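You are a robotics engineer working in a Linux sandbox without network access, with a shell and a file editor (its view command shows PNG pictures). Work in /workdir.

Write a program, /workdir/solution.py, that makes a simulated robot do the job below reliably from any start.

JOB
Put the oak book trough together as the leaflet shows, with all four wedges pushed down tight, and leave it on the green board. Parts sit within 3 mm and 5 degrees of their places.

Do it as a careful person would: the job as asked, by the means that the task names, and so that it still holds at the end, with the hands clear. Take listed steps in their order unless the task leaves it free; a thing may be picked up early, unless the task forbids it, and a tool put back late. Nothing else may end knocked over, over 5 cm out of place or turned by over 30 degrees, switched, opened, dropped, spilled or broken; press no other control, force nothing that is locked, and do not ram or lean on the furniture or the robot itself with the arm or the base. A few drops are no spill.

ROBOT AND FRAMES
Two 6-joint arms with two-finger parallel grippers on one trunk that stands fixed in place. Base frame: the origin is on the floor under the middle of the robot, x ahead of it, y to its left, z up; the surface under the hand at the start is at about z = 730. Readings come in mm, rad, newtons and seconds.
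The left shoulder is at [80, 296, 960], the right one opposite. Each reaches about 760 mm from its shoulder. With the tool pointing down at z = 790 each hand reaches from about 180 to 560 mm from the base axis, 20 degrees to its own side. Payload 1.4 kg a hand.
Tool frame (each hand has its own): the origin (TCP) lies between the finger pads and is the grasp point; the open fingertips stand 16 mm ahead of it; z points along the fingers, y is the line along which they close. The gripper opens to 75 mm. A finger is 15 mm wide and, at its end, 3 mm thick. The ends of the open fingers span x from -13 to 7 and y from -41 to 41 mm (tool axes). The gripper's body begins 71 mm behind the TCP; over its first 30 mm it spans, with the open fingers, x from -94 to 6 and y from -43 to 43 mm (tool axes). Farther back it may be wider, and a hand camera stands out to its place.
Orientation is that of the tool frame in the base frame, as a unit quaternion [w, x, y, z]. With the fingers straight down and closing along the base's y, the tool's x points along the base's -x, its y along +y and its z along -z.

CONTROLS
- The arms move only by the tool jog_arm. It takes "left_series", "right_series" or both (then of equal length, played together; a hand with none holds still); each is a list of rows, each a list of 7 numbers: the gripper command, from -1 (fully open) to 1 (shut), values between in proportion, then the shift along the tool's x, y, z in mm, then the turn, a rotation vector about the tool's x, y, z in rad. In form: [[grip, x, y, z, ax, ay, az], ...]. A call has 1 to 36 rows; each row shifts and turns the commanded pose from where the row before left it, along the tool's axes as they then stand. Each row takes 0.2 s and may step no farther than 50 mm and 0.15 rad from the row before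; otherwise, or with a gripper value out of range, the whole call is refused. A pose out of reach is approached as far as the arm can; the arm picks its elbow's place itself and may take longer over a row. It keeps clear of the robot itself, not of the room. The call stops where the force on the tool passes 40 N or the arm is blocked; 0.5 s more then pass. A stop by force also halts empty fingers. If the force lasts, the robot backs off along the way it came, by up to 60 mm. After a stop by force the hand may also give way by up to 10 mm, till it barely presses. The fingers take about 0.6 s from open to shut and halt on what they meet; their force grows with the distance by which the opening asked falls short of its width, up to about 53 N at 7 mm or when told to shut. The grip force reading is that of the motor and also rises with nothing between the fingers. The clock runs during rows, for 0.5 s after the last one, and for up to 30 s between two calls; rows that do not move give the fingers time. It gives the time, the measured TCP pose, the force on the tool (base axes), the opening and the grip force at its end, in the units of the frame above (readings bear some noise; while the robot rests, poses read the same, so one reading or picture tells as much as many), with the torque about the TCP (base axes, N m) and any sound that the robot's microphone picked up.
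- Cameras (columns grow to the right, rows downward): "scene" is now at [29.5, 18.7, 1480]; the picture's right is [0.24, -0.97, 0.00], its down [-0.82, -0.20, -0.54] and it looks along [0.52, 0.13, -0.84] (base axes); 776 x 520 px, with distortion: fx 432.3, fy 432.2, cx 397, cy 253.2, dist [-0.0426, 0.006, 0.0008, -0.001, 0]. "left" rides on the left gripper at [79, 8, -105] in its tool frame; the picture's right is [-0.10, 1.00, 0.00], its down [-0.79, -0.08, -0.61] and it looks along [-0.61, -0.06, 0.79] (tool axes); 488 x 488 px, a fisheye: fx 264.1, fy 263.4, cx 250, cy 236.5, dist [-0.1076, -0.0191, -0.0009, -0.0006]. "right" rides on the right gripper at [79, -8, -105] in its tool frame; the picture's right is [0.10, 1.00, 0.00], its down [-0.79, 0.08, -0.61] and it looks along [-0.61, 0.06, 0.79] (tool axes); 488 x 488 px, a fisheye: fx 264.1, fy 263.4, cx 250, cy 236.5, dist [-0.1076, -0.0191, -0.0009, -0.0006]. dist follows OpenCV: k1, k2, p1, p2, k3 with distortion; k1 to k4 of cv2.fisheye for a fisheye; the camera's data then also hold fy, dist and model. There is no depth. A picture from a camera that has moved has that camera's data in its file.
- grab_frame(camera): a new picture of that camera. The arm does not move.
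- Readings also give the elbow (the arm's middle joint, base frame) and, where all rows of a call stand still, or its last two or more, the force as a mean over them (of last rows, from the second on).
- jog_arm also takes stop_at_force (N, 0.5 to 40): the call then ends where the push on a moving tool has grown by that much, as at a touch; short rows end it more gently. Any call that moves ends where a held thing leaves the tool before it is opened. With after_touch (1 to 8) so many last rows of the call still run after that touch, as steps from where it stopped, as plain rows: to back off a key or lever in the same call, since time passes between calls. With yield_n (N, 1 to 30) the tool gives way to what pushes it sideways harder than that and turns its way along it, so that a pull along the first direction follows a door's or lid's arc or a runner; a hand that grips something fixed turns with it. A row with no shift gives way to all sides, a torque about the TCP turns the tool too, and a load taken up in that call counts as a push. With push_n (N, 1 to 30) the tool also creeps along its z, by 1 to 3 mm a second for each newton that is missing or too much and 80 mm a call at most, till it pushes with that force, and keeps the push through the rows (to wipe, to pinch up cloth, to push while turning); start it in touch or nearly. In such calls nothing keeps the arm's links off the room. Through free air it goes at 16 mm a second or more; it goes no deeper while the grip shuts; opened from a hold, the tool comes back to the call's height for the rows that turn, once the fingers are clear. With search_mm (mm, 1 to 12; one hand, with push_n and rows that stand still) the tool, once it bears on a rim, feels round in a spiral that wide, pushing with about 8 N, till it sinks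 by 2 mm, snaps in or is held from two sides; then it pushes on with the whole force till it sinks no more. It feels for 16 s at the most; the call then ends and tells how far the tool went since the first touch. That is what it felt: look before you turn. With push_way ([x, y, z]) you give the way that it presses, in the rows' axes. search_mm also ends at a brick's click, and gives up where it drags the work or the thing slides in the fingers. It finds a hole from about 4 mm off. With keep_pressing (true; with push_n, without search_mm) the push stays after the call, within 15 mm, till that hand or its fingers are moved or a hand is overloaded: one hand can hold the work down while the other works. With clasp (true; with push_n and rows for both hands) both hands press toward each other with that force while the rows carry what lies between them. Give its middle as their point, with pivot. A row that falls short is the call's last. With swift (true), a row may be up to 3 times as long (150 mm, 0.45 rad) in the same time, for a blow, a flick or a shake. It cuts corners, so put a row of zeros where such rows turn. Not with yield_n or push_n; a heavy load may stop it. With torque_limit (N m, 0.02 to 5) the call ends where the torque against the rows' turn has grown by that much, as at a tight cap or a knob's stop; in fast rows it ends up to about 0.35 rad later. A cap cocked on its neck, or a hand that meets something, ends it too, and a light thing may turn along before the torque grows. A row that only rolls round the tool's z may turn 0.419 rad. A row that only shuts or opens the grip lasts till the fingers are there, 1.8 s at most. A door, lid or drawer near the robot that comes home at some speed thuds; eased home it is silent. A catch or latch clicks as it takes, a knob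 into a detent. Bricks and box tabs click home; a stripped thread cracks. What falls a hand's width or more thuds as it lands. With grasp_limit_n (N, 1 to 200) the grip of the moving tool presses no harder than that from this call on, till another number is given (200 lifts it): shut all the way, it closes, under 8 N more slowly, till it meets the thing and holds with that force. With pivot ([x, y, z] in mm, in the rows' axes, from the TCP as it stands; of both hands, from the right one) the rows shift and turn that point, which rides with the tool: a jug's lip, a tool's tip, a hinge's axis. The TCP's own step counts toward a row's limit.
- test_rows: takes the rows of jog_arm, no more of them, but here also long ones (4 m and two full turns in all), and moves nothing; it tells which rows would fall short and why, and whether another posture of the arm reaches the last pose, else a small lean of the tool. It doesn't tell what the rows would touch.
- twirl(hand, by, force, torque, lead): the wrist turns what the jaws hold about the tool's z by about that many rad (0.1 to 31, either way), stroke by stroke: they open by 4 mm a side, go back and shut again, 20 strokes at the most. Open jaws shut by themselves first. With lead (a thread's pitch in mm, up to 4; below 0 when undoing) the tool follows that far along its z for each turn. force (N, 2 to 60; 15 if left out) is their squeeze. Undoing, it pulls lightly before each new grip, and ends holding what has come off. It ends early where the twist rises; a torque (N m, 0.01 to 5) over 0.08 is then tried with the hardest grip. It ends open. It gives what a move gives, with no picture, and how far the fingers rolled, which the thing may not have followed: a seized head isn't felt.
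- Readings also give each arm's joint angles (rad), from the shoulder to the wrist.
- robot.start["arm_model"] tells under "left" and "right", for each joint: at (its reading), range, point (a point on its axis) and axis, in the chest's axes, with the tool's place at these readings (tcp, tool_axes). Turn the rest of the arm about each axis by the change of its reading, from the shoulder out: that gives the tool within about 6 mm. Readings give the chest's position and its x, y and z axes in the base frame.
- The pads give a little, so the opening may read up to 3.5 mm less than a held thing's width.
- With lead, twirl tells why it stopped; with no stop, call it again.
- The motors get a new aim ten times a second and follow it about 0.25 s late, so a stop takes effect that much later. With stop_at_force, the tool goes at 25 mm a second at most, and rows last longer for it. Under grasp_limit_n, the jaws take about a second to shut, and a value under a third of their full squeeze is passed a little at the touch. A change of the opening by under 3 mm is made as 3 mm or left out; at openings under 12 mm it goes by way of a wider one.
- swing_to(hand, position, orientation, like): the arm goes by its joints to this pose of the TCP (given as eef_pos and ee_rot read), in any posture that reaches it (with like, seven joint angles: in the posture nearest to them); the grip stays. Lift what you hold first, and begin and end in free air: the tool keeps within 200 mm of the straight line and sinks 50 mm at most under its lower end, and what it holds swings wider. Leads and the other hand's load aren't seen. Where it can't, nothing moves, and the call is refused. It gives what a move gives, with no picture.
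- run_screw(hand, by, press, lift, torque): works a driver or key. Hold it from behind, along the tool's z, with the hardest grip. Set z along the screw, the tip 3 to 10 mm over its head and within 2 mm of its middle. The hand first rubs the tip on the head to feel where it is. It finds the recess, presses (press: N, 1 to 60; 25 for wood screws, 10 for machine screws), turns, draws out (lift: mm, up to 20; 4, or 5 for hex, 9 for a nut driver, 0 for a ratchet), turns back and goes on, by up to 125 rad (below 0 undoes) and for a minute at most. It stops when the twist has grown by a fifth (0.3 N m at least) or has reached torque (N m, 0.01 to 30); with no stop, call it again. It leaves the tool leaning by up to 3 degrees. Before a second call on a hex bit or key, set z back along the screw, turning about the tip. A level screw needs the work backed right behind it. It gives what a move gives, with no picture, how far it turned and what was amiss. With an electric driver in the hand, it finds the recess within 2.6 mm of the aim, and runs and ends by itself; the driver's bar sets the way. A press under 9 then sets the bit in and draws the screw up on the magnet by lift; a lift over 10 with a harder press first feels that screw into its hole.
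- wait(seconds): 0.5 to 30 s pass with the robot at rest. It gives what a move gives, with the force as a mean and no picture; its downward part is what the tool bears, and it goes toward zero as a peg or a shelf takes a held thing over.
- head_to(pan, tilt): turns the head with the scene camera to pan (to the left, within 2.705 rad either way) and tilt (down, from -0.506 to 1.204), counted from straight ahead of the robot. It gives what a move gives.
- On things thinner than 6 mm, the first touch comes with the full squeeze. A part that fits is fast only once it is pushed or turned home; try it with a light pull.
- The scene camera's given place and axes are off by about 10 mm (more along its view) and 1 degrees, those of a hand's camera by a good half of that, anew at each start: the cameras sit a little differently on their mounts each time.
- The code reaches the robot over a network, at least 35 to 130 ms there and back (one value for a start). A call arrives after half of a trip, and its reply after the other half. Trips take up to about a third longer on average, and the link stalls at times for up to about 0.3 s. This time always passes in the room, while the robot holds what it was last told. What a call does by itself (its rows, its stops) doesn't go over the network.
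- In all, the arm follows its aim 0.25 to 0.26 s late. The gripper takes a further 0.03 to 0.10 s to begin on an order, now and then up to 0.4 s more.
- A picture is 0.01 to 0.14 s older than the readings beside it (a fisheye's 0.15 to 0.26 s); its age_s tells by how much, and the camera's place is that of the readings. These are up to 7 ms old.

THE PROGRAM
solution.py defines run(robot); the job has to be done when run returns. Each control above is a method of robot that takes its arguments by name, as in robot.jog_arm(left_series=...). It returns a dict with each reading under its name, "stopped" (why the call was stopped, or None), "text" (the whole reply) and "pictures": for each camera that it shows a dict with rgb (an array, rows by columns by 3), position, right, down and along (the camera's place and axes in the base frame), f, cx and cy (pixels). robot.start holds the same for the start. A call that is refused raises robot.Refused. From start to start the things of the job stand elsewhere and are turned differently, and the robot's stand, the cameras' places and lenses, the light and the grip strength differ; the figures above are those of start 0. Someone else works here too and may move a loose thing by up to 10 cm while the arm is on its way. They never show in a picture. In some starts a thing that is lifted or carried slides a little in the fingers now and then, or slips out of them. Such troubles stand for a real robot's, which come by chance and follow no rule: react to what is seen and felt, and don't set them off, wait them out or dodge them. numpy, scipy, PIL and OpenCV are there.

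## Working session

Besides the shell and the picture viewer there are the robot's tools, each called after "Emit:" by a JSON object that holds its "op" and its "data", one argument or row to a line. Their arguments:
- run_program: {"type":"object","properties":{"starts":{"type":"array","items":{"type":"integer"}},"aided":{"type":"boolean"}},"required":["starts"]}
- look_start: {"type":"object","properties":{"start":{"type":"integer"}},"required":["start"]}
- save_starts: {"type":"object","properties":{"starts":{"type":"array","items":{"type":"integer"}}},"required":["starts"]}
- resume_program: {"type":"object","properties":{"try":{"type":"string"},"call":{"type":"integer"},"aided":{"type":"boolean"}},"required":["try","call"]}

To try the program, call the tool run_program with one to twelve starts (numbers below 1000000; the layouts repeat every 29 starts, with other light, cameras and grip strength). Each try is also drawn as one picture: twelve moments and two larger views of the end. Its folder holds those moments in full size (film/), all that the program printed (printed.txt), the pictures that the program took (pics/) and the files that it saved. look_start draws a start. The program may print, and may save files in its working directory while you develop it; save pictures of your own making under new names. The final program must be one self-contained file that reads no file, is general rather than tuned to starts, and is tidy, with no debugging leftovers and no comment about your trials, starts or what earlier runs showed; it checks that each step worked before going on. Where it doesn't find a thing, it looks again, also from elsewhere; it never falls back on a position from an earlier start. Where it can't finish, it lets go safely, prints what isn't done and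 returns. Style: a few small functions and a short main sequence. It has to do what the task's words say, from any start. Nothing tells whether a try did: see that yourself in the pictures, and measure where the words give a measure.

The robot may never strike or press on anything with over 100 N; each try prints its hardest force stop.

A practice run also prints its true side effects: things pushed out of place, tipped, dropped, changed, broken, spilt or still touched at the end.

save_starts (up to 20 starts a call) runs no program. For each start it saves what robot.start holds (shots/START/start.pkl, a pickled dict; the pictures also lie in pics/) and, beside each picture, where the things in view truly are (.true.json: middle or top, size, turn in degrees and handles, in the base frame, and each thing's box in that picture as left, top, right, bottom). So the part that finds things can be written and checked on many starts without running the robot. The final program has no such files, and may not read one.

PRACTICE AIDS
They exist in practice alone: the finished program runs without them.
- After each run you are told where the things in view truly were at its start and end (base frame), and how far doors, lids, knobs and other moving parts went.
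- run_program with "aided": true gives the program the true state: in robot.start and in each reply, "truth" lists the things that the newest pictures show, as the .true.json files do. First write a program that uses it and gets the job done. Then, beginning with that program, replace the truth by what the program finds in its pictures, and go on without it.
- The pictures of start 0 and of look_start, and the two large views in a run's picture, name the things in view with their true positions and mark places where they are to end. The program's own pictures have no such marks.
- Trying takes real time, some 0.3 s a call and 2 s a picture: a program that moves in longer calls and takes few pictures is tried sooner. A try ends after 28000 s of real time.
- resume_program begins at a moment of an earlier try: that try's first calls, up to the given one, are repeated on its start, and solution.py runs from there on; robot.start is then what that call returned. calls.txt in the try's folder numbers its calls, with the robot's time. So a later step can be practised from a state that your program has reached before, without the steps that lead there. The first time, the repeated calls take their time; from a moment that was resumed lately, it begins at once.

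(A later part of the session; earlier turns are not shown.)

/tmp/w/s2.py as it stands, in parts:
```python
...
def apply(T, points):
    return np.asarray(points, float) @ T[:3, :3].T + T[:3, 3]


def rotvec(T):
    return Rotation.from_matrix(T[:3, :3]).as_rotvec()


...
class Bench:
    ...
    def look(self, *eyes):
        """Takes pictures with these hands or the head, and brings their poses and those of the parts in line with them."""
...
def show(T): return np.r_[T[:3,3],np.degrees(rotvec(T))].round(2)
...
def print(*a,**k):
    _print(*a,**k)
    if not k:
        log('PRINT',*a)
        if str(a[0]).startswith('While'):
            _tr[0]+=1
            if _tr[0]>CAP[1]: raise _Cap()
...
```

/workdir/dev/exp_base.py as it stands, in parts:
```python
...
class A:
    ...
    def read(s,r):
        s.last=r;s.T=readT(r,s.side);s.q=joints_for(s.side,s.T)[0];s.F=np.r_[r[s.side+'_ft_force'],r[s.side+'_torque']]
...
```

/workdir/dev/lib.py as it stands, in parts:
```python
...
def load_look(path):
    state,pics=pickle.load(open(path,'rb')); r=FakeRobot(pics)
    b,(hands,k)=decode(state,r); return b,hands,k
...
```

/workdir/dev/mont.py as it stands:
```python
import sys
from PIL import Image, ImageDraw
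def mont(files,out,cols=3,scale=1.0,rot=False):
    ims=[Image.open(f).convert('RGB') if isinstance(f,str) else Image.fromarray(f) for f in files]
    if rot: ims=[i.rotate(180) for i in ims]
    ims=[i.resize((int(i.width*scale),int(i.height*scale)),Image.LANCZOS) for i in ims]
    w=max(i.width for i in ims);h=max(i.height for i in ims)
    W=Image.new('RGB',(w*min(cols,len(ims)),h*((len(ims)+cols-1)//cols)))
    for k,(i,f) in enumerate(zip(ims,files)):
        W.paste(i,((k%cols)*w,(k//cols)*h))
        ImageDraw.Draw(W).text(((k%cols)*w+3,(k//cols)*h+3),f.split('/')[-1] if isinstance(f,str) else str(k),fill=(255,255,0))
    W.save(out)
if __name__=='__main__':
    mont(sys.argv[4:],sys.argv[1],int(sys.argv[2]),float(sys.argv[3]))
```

View /tmp/m.jpg

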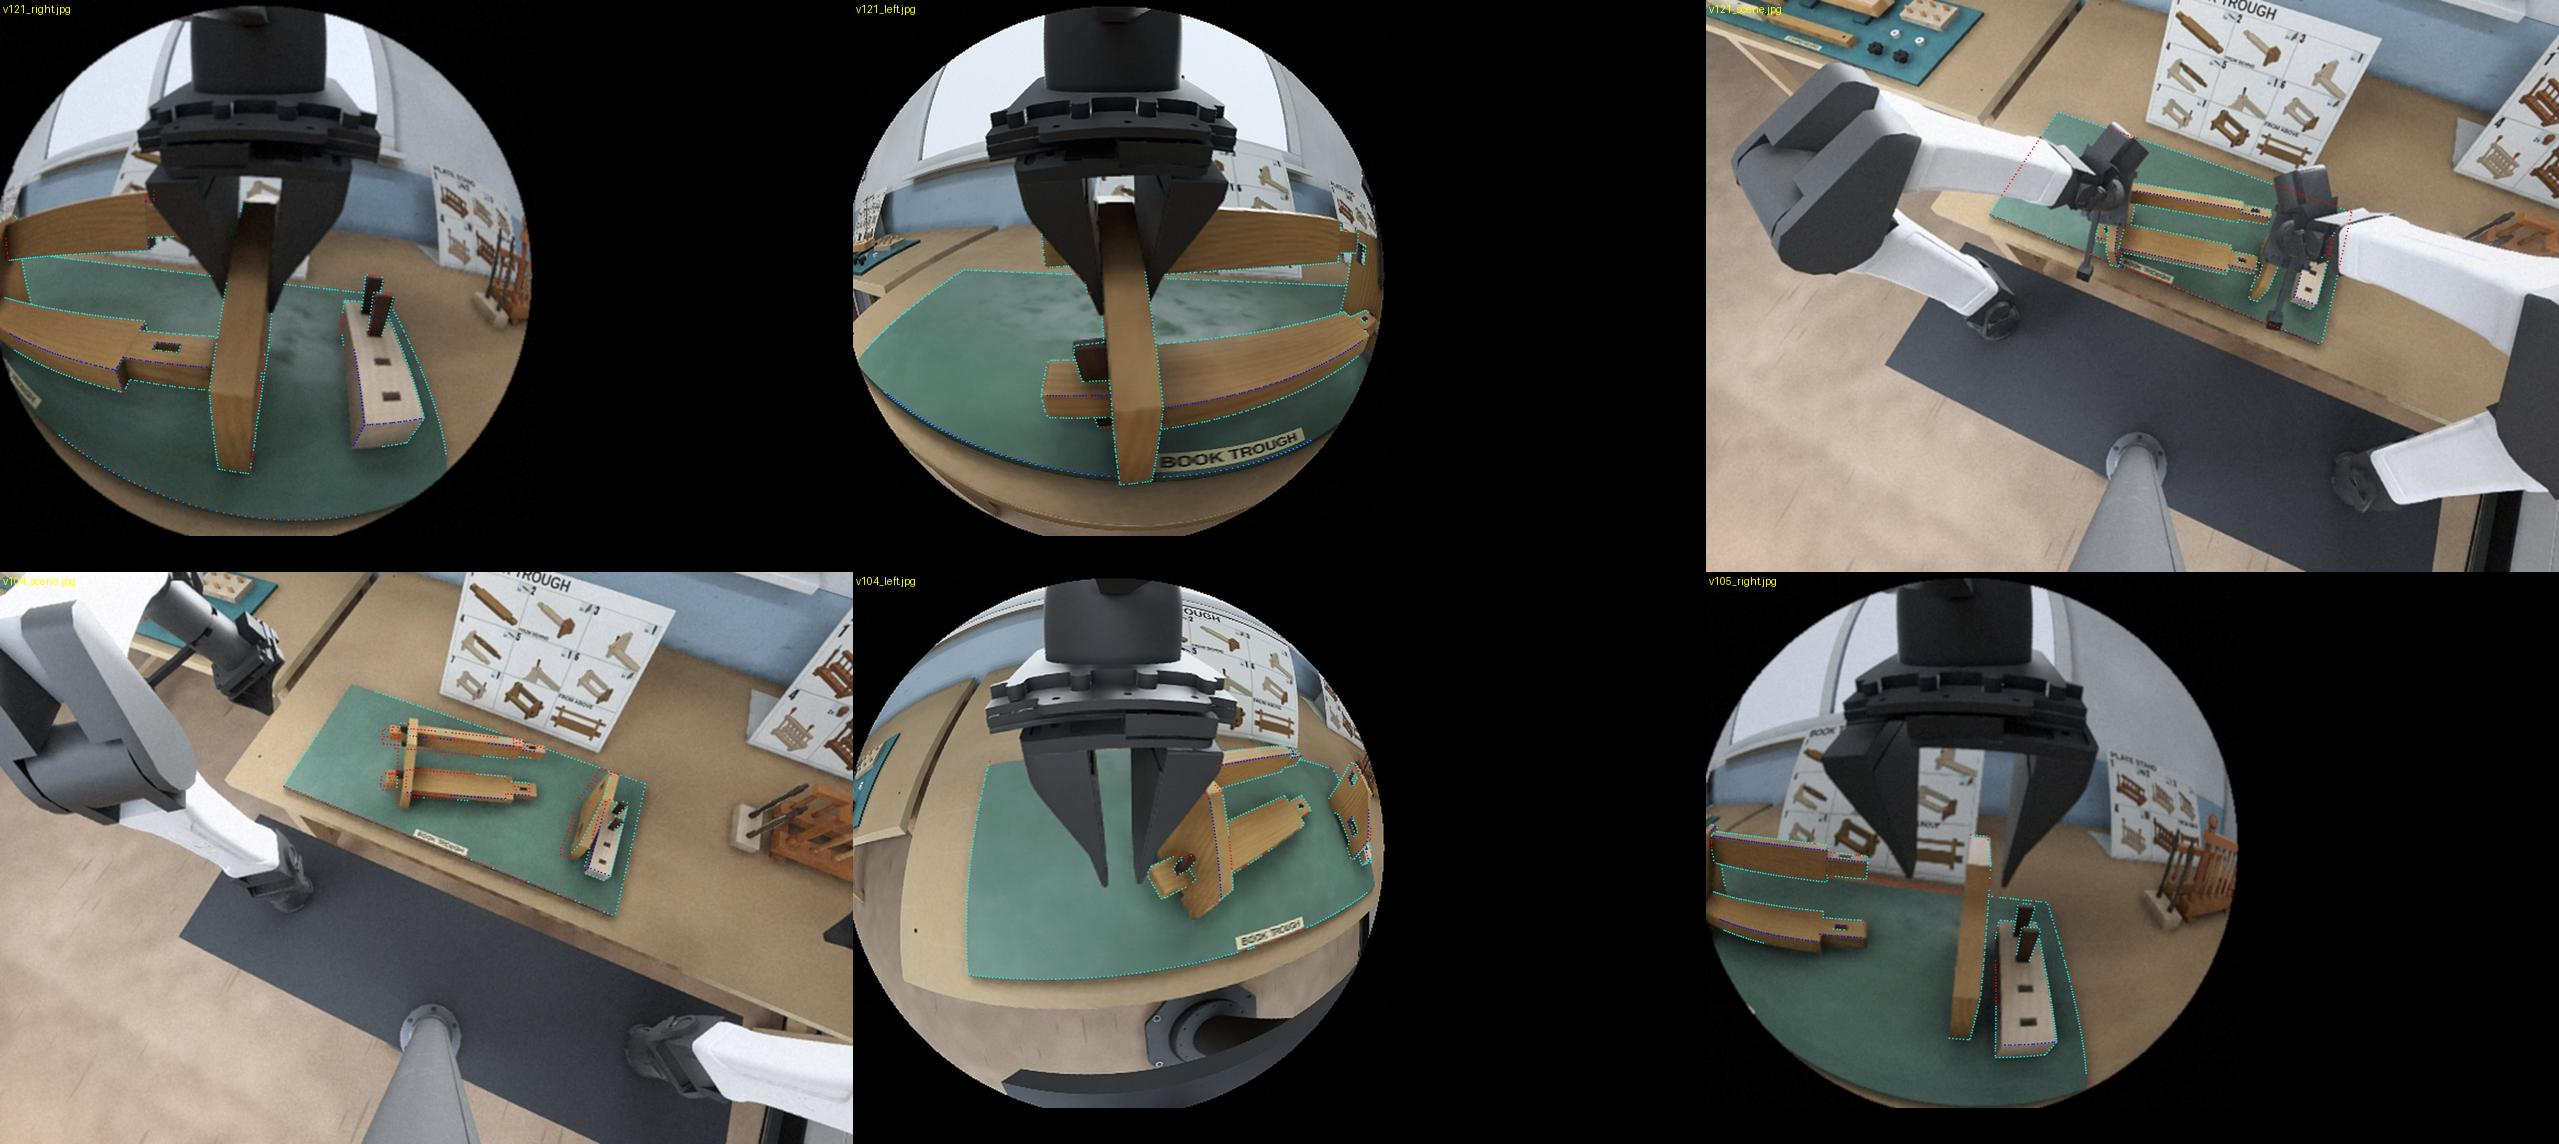

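```bash
cd /workdir; head -5 runs/040_start135/calls.txt | cut -c1-300; awk '{print}' runs/040_start135/calls.txt | sed -n 505,530p | cut -c1-220; sed -n '636,760p' runs/040_start135/log.txt | cut -c1-150 | grep -v "look\|tilt" | head -70; cat runs/040_start135/truth.txt | awk '$1>=178' | cut -c1-150 | grep "trough end" | head -30
```

```text
1 1.4 s jog_arm
2 6.2 s jog_arm
3 7.4 s jog_arm
4 10.5 s jog_arm
5 10.6 s grab_frame
505 686.9 s jog_arm
506 687.9 s jog_arm
507 688.9 s jog_arm
508 690.0 s jog_arm
509 691.0 s jog_arm
510 692.0 s jog_arm
511 692.1 s grab_frame
512 692.3 s grab_frame
513 692.4 s grab_frame
514 694.4 s jog_arm
515 695.4 s jog_arm
516 696.4 s jog_arm
517 697.5 s jog_arm
518 698.5 s jog_arm
519 699.5 s jog_arm
520 700.6 s jog_arm
521 701.6 s jog_arm
522 702.6 s jog_arm
523 702.8 s grab_frame
524 702.9 s grab_frame
525 703.0 s grab_frame
526 705.0 s jog_arm
527 706.0 s jog_arm
528 707.1 s jog_arm
529 708.1 s jog_arm
530 709.2 s jog_arm
PRINT While putting the end on: the end has slid in the right hand
recover False
set_aside left hand
release left hand
park left hand
set_aside right hand
  choose set_aside [ 364.69 -112.53  740.      0.      0.      0.73] 1.00 (0.0s)
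release right hand
park right hand
find_again
search end
    found True 0.96 [ 355.96 -115.61  740.31   -0.05    0.92   -0.5 ]
join end
  choose best_grasp [-18.   0.  98.   0. 160.   0.] 1.00 (0.0s)
take right hand end
  choose come_near [ 318.3  -115.13  930.02    0.7   160.92   -0.19] 1.00 (0.0s)
search end
    found True 0.79 [ 362.12 -114.35  739.86    0.35   -0.44   -0.78]
lift right hand 8
  choose best_grasp [-18.   0.  98.   0. 160.   0.] 1.00 (0.0s)
take left hand end
  choose come_near [299.68 187.04 899.21  -9.02 159.23  15.19] 1.00 (0.0s)
bring_together end
  choose bring_together [347.18 189.88 740.     0.     0.    10.42] 0.96 (0.0s)
  choose make_way  1.00 (0.0s)
lift left hand 8
start_end end
level
feed end [0. 0.] (-21.0, 9.0, 39.2) 
    misfit -3 [ -9.59 -25.05   9.07  -5.59   3.29   4.35]
    aim -3 3.0 3s [-6.9 -3.2 -1.2 -0.6  1.2 -0.2]
    aim -3 0.7 6s [-5.9 -5.2 -1.2 -0.5  1.2 -1.2]
    misfit -3 [-6.98 -4.58  0.07 -0.59  1.38 -1.36]
    aim -3 3.0 4s [-6.8 -3.7 -0.5 -0.8  1.2 -0.2]
    aim -3 0.7 6s [-6.  -5.3 -0.5 -0.7  1.1 -1.5]
    misfit -3 [-5.92 -6.64  0.03 -0.77  1.44 -1.64]
    aim -3 3.0 4s [-6.9 -2.7 -0.3 -0.7  1.4 -0.2]
    aim -3 0.7 6s [-7.5 -5.6 -0.7 -1.3  1.6 -1.3]
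    misfit -3 [-8.06 -6.06  0.02 -1.35  1.43 -1.49]
    aim -3 3.0 4s [-7.6 -3.6 -0.3 -0.8  1.5 -0.2]
    aim -3 0.7 6s [-6.4 -5.9 -0.4 -1.3  1.1 -1.4]
    misfit -3 [-6.56 -5.94 -0.04 -1.35  1.12 -1.43]
    aim -3 3.0 4s [-6.4 -2.3 -0.2 -0.5  1.2 -0.1]
    aim -3 0.7 6s [-6.4 -5.2 -0.5 -1.1  1.2 -1.5]
    misfit -3 [-6.86 -5.35 -0.24 -1.24  1.2  -1.57]
    aim -3 3.0 4s [-6.9 -3.5 -1.  -0.8  1.2 -0.2]
    aim -3 0.7 6s [-5.9 -4.5 -1.  -0.4  1.2 -1.3]
    aim 3.5 0.9 5s [-8.1 -3.7 -0.7  0.3  1.4 -1.9]
    push 2.0 moved [-5.38 -0.08 -0.75] [-2.26 -1.23 -0.11]
    misfit 0 [-12.74  -0.65   0.19   0.25   2.56  -2.1 ]
    aim -6 3.0 4s [-6.8 -4.  -0.2 -1.   1.6 -0.2]
  FED end False
level
feed end [0. 0.] (-21.0, 9.0, 39.2) 
    misfit -3 [-7.95 -7.07 -5.1  -0.01  1.55 -0.2 ]
    aim -3 3.0 5s [-5.5 -3.2 -0.2 -0.6  1.1 -0.3]
    aim -3 0.7 6s [-6.7 -5.  -0.7 -0.9  1.2 -1.1]
    misfit -3 [-6.99 -4.55 -0.13 -1.03  1.19 -1.18]
    aim -3 3.0 4s [-8.2 -3.5 -0.5 -0.8  1.5 -0.1]
    aim -3 0.7 6s [-6.9 -5.6 -1.  -1.   1.4 -1.3]
    misfit -3 [-7.08 -5.29 -0.28 -1.06  1.34 -1.18]
    aim -3 3.0 4s [-7.9 -4.3 -0.8 -1.   1.4 -0.1]
    aim -3 0.7 6s [-6.9 -5.8 -0.7 -1.1  1.2 -1.5]
    misfit -3 [-6.95 -5.73 -0.23 -1.14  1.4  -1.55]
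    aim -3 3.0 4s [-7.5 -3.6 -0.8 -1.   1.5 -0.2]
    aim -3 0.7 6s [-6.2 -5.7 -0.6 -1.2  1.3 -1.5]
    misfit -3 [-6.36 -5.95 -0.4  -1.25  1.31 -1.44]
    aim -3 3.0 4s [-7.2 -3.3 -0.6 -0.9  1.4 -0.1]
    aim -3 0.7 6s [-6.6 -4.9 -0.9 -1.3  1.3 -1.5]
CAP
178 1268.2 trough end [ 360. -120.  808.] [18.0, 140.0, 135.0] -90.0
179 1273.5 trough end [ 360. -119.  808.] [18.0, 140.0, 135.0] -90.0
186 1333.0 trough end [ 353. -127.  810.] [18.0, 140.0, 135.0] -91.0
190 1353.8 trough end [347. 199. 818.] [18.0, 140.0, 135.0] -82.0
190 1353.8 trough end [ 399. -142.  853.] [18.0, 140.0, 135.0] -80.0
191 1356.0 trough end [348. 193. 816.] [18.0, 140.0, 135.0] -79.0
192 1359.3 trough end [345. 192. 809.] [18.0, 140.0, 135.0] -79.0
193 1361.9 trough end [346. 192. 809.] [18.0, 140.0, 135.0] -79.0
193 1361.9 trough end [ 394. -123.  823.] [18.0, 140.0, 135.0] -79.0
195 1377.0 trough end [ 394. -106.  814.] [18.0, 140.0, 135.0] -85.0
196 1387.5 trough end [346. 193. 808.] [18.0, 140.0, 135.0] -79.0
196 1387.5 trough end [ 396. -108.  813.] [18.0, 140.0, 135.0] -85.0
197 1398.1 trough end [ 394. -107.  813.] [18.0, 140.0, 135.0] -85.0
198 1408.7 trough end [ 395. -107.  813.] [18.0, 140.0, 135.0] -85.0
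199 1419.4 trough end [ 395. -106.  812.] [18.0, 140.0, 135.0] -85.0
200 1442.3 trough end [ 388. -100.  811.] [18.0, 140.0, 135.0] -86.0
201 1446.8 trough end [ 395. -107.  811.] [18.0, 140.0, 135.0] -84.0
202 1452.2 trough end [347. 194. 809.] [18.0, 140.0, 135.0] -79.0
204 1464.0 trough end [ 395. -104.  816.] [18.0, 140.0, 135.0] -85.0
205 1474.5 trough end [ 395. -104.  815.] [18.0, 140.0, 135.0] -85.0
206 1485.2 trough end [347. 195. 808.] [18.0, 140.0, 135.0] -79.0
206 1485.2 trough end [ 396. -105.  815.] [18.0, 140.0, 135.0] -85.0
```

```bash
cd /workdir; cat > /tmp/d1.py <<'E'
import sys; sys.path.insert(0,'/workdir/dev')
exec(open('/workdir/dev/lib.py').read())
np.set_printoptions(precision=1,suppress=True,linewidth=160)
for k in (103,104,105,110,115,118,120,121,122,123,124,130):
    b,hands,_=load_look('/workdir/runs/040_start135/k%03d.pkl'%k)
    b.look(*hands)
    print(k,'board',show(b.board.T),'head',show(b.head.T)[:60])
    for p in (b.shelf,*b.ends): print('   ',p.name,apply(p.T,(0,0,67.5*(p.name=='end'))),np.degrees(rotvec(p.T)),'low %.1f'%(apply(p.T,p.shape.corners)[:,2].min()-740))
E
python3 /tmp/d1.py
```

```text
103 board [437.6 130.5 740.    0.    0.    0.4] head [  12.4   27.5 1441.8 -135.1   89.1  -17. ]
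    shelf [393.4  69.8 801.3] [-7.5 -5.2  1.6] low 29.5
    end [408.9 193.  815.7] [-7.7 -5.7  2.8] low 1.2
    end [ 430.  -133.7  808.8] [-0.6  2.2 -0.1] low -1.5
104 board [437.6 130.5 740.    0.    0.    0.4] head [  12.4   27.5 1441.8 -135.1   89.1  -17. ]
    shelf [417.2 149.8 749.8] [ 2.5  0.2 20.6] low -6.3
    end [395.4 266.4 783.9] [ 5.1 -0.1 22.5] low -25.5
    end [ 428.8 -120.   808.3] [-0.4  1.8 -1.5] low -1.4
105 board [437.6 130.5 740.    0.    0.    0.4] head [  12.4   27.5 1441.8 -135.1   89.1  -17. ]
    shelf [418.  141.1 750.6] [ 3.9  0.8 20.8] low -9.7
    end [396.5 256.5 787.3] [ 7.6  1.4 21.8] low -20.8
    end [ 427.3 -129.7  808.1] [-1.8  1.6  1.7] low -1.5
110 board [437.6 130.5 740.    0.    0.    0.4] head [  12.4   27.5 1441.8 -135.1   89.1  -17. ]
    shelf [423.1 143.3 751.3] [ 3.9 -0.1 21.8] low -8.5
    end [398.6 258.6 788. ] [ 6.8  0.2 22.7] low -21.5
    end [ 428.5 -134.7  807.9] [-3.2  0.3  0.4] low -0.4
115 board [437.6 130.5 740.    0.    0.    0.4] head [  12.4   27.5 1441.8 -135.1   89.1  -17. ]
    shelf [423.5 143.7 768.7] [ 7.6  0.4 19.6] low -1.7
    end [403.6 258.7 813.2] [ 8.1 -0.  21.3] low 3.2
    end [ 399.4 -115.5  827.3] [-4.1  1.4  9.8] low 17.3
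118 board [437.6 130.5 740.    0.    0.    0.4] head [  12.6   27.8 1441.8 -135.1   89.   -17. ]
    shelf [334.6  88.9 783.1] [-1.6  0.8  9.5] low 29.5
    end [335.2 211.6 808.2] [-3.4  0.3 10.2] low -0.4
    end [384.6 -94.5 826.5] [-3.1  2.7 10.1] low 15.2
120 board [437.6 130.5 740.    0.    0.    0.4] head [  12.9   27.8 1441.7 -135.1   89.1  -17. ]
    shelf [334.6  88.9 782.9] [-1.4  0.9  9.7] low 30.0
    end [334.8 211.6 808.5] [-3.3  0.2 10.2] low -0.1
    end [379.4 -90.1 814.2] [0.7 1.9 4.3] low 4.3
121 board [437.6 130.5 740.    0.    0.    0.4] head [  13.    27.8 1441.7 -135.1   89.1  -17. ]
    shelf [334.5  89.  782.8] [-1.3  0.9  9.7] low 30.1
    end [334.6 211.7 808.5] [-3.2  0.2 10.1] low -0.0
    end [379.  -91.7 811.5] [-0.2  1.6  3.3] low 2.0
122 board [437.6 130.5 740.    0.    0.    0.4] head [  13.1   27.8 1441.7 -135.1   89.1  -17. ]
    shelf [334.5  89.1 782.5] [-1.1  0.9  9.8] low 30.2
    end [334.5 211.6 808.5] [-3.1  0.2 10.1] low 0.0
    end [378.2 -89.3 813.4] [-0.2  1.9  3.9] low 3.5
123 board [437.6 130.5 740.    0.    0.    0.4] head [  13.1   27.8 1441.8 -135.1   89.1  -17. ]
    shelf [334.4  89.3 782.4] [-1.   0.9  9.8] low 30.4
    end [334.4 211.8 808.5] [-3.1  0.1 10. ] low 0.2
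    end [380.3 -90.7 811.6] [0.4 2.2 3.8] low 1.4
124 board [437.6 130.5 740.    0.    0.    0.4] head [  13.2   27.8 1441.8 -135.1   89.1  -17. ]
    shelf [334.5  89.4 782.1] [-0.9  0.9  9.9] low 30.4
    end [334.3 211.8 808.5] [-3.   0.   9.9] low 0.3
    end [379.9 -89.9 811.5] [0.2 2.  3.9] low 1.6
130 board [437.6 130.5 740.    0.    0.    0.4] head [  13.3   27.8 1442.  -135.1   89.1  -17. ]
    shelf [334.6  91.3 783. ] [-1.3  0.8  9.5] low 30.2
    end [335.2 213.8 808.6] [-3.4 -0.   9.3] low 0.4
    end [378.5 -89.2 812. ] [-0.1  1.8  3.1] low 2.3
```

```bash
cd /workdir; for d in runs/0{3[0-9],40}_start*; do [ -f $d/printed.txt ] || continue; if grep -q "left the tool\|has lost" $d/printed.txt; then echo "== $d"; cut -c1-130 $d/printed.txt | head -6; fi; done; for d in runs/0{3[4-9],40}_start*; do cat $d/printed.txt; done | sed 's/stopped in row [0-9]*//' | sort | uniq -c | sort -rn | cut -c1-170 | head -50; ls -d runs/0{3[4-9],40}_start* | wc -l
```

```text
== runs/030_start42
While wedging the shelf on the left: the right hand was stopped: stopped in row 6 (right hand): the held thing left the tool; the 
While wedging the shelf on the left: the wedge is not where it was
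While wedging the shelf on the left: the left hand missed the wedge
While wedging the shelf on the left: the right hand cannot get at the wedge
Stopped: putting the shelf on fails again and again
Not done: putting the shelf on; wedging the shelf on the left; putting the rail on; wedging the rail on the left; putting the end 
== runs/030_start43
While putting the rail on: the right hand was stopped: stopped in row 6 (right hand): the held thing left the tool; the commanded 
While putting the rail on: the rail does not enter
While putting the rail on: the rail does not enter
cap
== runs/030_start47
While putting the shelf on: the shelf does not enter
While putting the end on: the right hand was stopped: stopped in row 5 (right hand): the held thing left the tool; the commanded p
cap
== runs/030_start51
While wedging the shelf on the left: the right hand was stopped: stopped in row 5 (right hand): the held thing left the tool; the 
Stopped: wedging the shelf on the left fails again and again
Not done: wedging the shelf on the left; putting the rail on; wedging the rail on the left; putting the end on; wedging the shelf 
== runs/033_start84
While putting the shelf on: the arm was stopped: stopped in row 6 (right hand): the held thing left the tool; the commanded pose i
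The trough is together and wedged.
== runs/034_start85
While wedging the shelf on the left: the arm was stopped: the held thing left the tool
While wedging the shelf on the left: the wedge has moved
While wedging the shelf on the left: the right hand cannot get at the wedge
While wedging the shelf on the left: the right hand cannot get at the wedge
While wedging the shelf on the left: the right hand cannot get at the wedge
While wedging the shelf on the left: the right hand cannot get at the wedge
== runs/034_start86
While wedging the shelf on the left: the arm was stopped: the held thing left the tool
While wedging the shelf on the left: the wedge is not where it was
While wedging the shelf on the left: the right hand cannot get at the wedge
While wedging the shelf on the left: the right hand cannot get at the wedge
While wedging the shelf on the left: the right hand cannot get at the wedge
While wedging the shelf on the left: the right hand cannot get at the wedge
== runs/034_start88
While wedging the shelf on the left: the arm was stopped: the held thing left the tool
While wedging the shelf on the left: the wedge is not where it was
cap
== runs/034_start89
While wedging the shelf on the left: the arm was stopped: the held thing left the tool
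While wedging the shelf on the left: the right hand cannot reach its place
While wedging the shelf on the left: the right hand cannot reach its place
cap
== runs/034_start90
While wedging the shelf on the left: the arm was stopped: the held thing left the tool
While wedging the shelf on the left: the right hand missed the wedge
cap
== runs/034_start91
While putting the shelf on: the arm was stopped: stopped in row 5 (right hand): the held thing left the tool; the commanded pose i
While wedging the shelf on the left: the arm was stopped: the held thing left the tool
While wedging the shelf on the left: the wedge is not where it was
While wedging the shelf on the left: the right hand cannot get at the wedge
While wedging the shelf on the left: the right hand cannot get at the wedge
While wedging the shelf on the left: the right hand cannot get at the wedge
== runs/034_start92
While wedging the shelf on the left: the arm was stopped: the held thing left the tool
While wedging the shelf on the left: the wedge has moved
While wedging the shelf on the left: the right hand cannot reach its place
While wedging the shelf on the left: the right hand cannot reach its place
While wedging the shelf on the left: the right hand cannot reach its place
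While wedging the shelf on the left: the right hand cannot reach its place
== runs/034_start93
While wedging the shelf on the left: the arm was stopped: the held thing left the tool
While wedging the shelf on the left: the wedge is not where it was
While wedging the shelf on the left: the right hand cannot get at the wedge
While wedging the shelf on the left: the right hand cannot get at the wedge
While wedging the shelf on the left: the right hand cannot get at the wedge
While wedging the shelf on the left: the right hand cannot get at the wedge
== runs/034_start94
While wedging the shelf on the left: the arm was stopped: the held thing left the tool
While wedging the shelf on the left: the left hand cannot reach its place
While wedging the shelf on the left: the left hand cannot reach its place
While wedging the shelf on the left: the wedge has moved
While wedging the shelf on the left: the right hand cannot get at the wedge
While wedging the shelf on the left: the right hand cannot get at the wedge
== runs/034_start96
While wedging the shelf on the left: the arm was stopped: the held thing left the tool
Stopped: it found no way there; nothing moved
Not done: wedging the shelf on the left; putting the rail on; wedging the rail on the left; putting the end on; wedging the shelf 
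== runs/037_start101
While putting the shelf on: the arm was stopped: stopped in row 6 (right hand): the held thing left the tool; the commanded pose i
While putting the end on: the end has slid in the left hand
The trough is together and wedged.
== runs/037_start104
While putting the shelf on: the arm was stopped: stopped in row 1 (right hand): the held thing left the tool; the commanded pose i
While putting the shelf on: the arm was stopped: stopped in row 4 (right hand): the force on the tool passed its limit at 40 N (th
The trough is together and wedged.
== runs/039_start122
While putting the shelf on: the arm was stopped: stopped in row 4 (right hand): the held thing left the tool; the commanded pose i
While putting the shelf on: the arm was stopped: stopped in row 5 (right hand): the held thing left the tool; the commanded pose i
While putting the shelf on: the right hand cannot get at the shelf
While putting the shelf on: the right hand cannot get at the shelf
While putting the shelf on: the right hand cannot get at the shelf
While putting the shelf on: the right hand cannot get at the shelf
== runs/039_start129
While wedging the shelf on the left: the arm was stopped: stopped in row 5 (right hand): the held thing left the tool; the command
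The trough is together and wedged.
== runs/040_start135
While putting the end on: the arm was stopped: stopped in row 6 (left hand): the held thing left the tool; the commanded pose is n
While putting the end on: the end has slid in the right hand
cap
== runs/040_start137
While putting the rail on: the arm was stopped: stopped in row 5 (left hand): the held thing left the tool; the commanded pose is 
While putting the rail on: the right hand cannot get at the rail
While putting the rail on: the right hand cannot get at the rail
While putting the rail on: the right hand cannot get at the rail
While putting the rail on: the right hand cannot get at the rail
While putting the rail on: the right hand cannot get at the rail
     39 The trough is together and wedged.
     18 While wedging the shelf on the left: the right hand cannot get at the wedge
     11 cap
     10 While wedging the shelf on the right: the left hand cannot get at the wedge
     10 While wedging the shelf on the left: the arm was stopped: the held thing left the tool
     10 While putting the shelf on: the right hand cannot get at the shelf
      6 While wedging the shelf on the left: the right hand cannot reach its place
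      6 While putting the shelf on: the left hand cannot reach its place
      5 While putting the shelf on: the end was not found
      5 While putting the shelf on: the arm was stopped:  (right hand): the held thing left the tool; the commanded pose is now the measured one
      5 While putting the rail on: the right hand cannot get at the rail
      5 Stopped: wedging the shelf on the left fails again and again
      4 While wedging the shelf on the left: the wedge is not where it was
      4 While putting the end on: the end has slid in the right hand
      4 Not done: putting the shelf on; wedging the shelf on the left; putting the rail on; wedging the rail on the left; putting the end on; wedging the shelf on the rig
      3 While wedging the shelf on the left: the wedge has moved
      3 While wedging the rail on the left: the wedge does not go down
      3 Not done: wedging the shelf on the left; putting the rail on; wedging the rail on the left; putting the end on; wedging the shelf on the right; wedging the rail o
      3 Not done: wedging the shelf on the left; putting the rail on; wedging the rail on the left; putting the end on; wedging the shelf on the right; wedging the rail o
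      2 While wedging the shelf on the right: the wedge has slid in the right hand
      2 While wedging the shelf on the left: the wedge does not go down
      2 While wedging the shelf on the left: the left hand missed the wedge
      2 While wedging the shelf on the left: the left hand cannot reach its place
      2 Stopped: putting the shelf on fails again and again
      1 [484.96  83.58 809.83] gap 6.6 188 [[473.0, -127.0, 780.0]]
      1 [483.88  80.35 806.91] gap 3.6 188 [[471.0, -90.0, 766.0]]
      1 [481.56  83.51 810.14] gap 6.8 188 [[472.0, -115.0, 800.0]]
      1 [480.24  99.53 825.97] gap 31.5 188 [[453.0, 416.0, 808.0], [470.0, -74.0, 808.0]]
      1 [479.61  74.24 798.49] gap -1.9 188 [[471.0, -90.0, 766.0]]
      1 [475.62  68.63 790.86] gap -6.9 188 [[471.0, -90.0, 766.0]]
      1 [472.04  63.75 784.5 ] gap -11.3 188 [[471.0, -90.0, 766.0]]
      1 [471.43 100.79 826.94] gap 32.3 188 [[453.0, 416.0, 808.0], [470.0, -74.0, 808.0]]
      1 [462.94 102.18 835.77] gap 33.1 188 [[453.0, 416.0, 808.0], [470.0, -74.0, 808.0]]
      1 [462.53  90.73 823.92] gap 15.2 188 [[471.0, -77.0, 808.0]]
      1 [454.36 103.79 845.19] gap 34.1 188 [[453.0, 416.0, 808.0], [470.0, -74.0, 808.0]]
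      1 [438.92  93.27 834.12] gap 19.3 188 [[470.0, -74.0, 808.0]]
      1 [418.3   97.43 847.35] gap 24.4 188 [[470.0, -74.0, 808.0]]
      1 [394.78  95.73 854.65] gap 43.8 188 [[470.0, -74.0, 808.0]]
      1 [379.45 106.35 877.74] gap 66.2 188 [[453.0, 416.0, 808.0], [470.0, -74.0, 808.0]]
      1 While wedging the shelf on the left: the wedge has slid in the right hand
      1 While wedging the shelf on the left: the right hand missed the wedge
      1 While wedging the shelf on the left: the arm was stopped:  (right hand): the held thing left the tool; the commanded pose is now the measured one
      1 While wedging the rail on the right: the wedge does not go down
      1 While wedging the rail on the left: the wedge has moved
      1 While putting the shelf on: the shelf does not enter
      1 While putting the shelf on: the end has slid in the left hand
      1 While putting the shelf on: the arm was stopped:  (right hand): the force on the tool passed its limit at 40 N (the readings are from after the stop); the command
      1 While putting the rail on: the end has slid in the left hand
      1 While putting the rail on: the arm was stopped:  (left hand): the held thing left the tool; the commanded pose is now the measured one
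      1 While putting the end on: the right end does not take up both tenons
62
```

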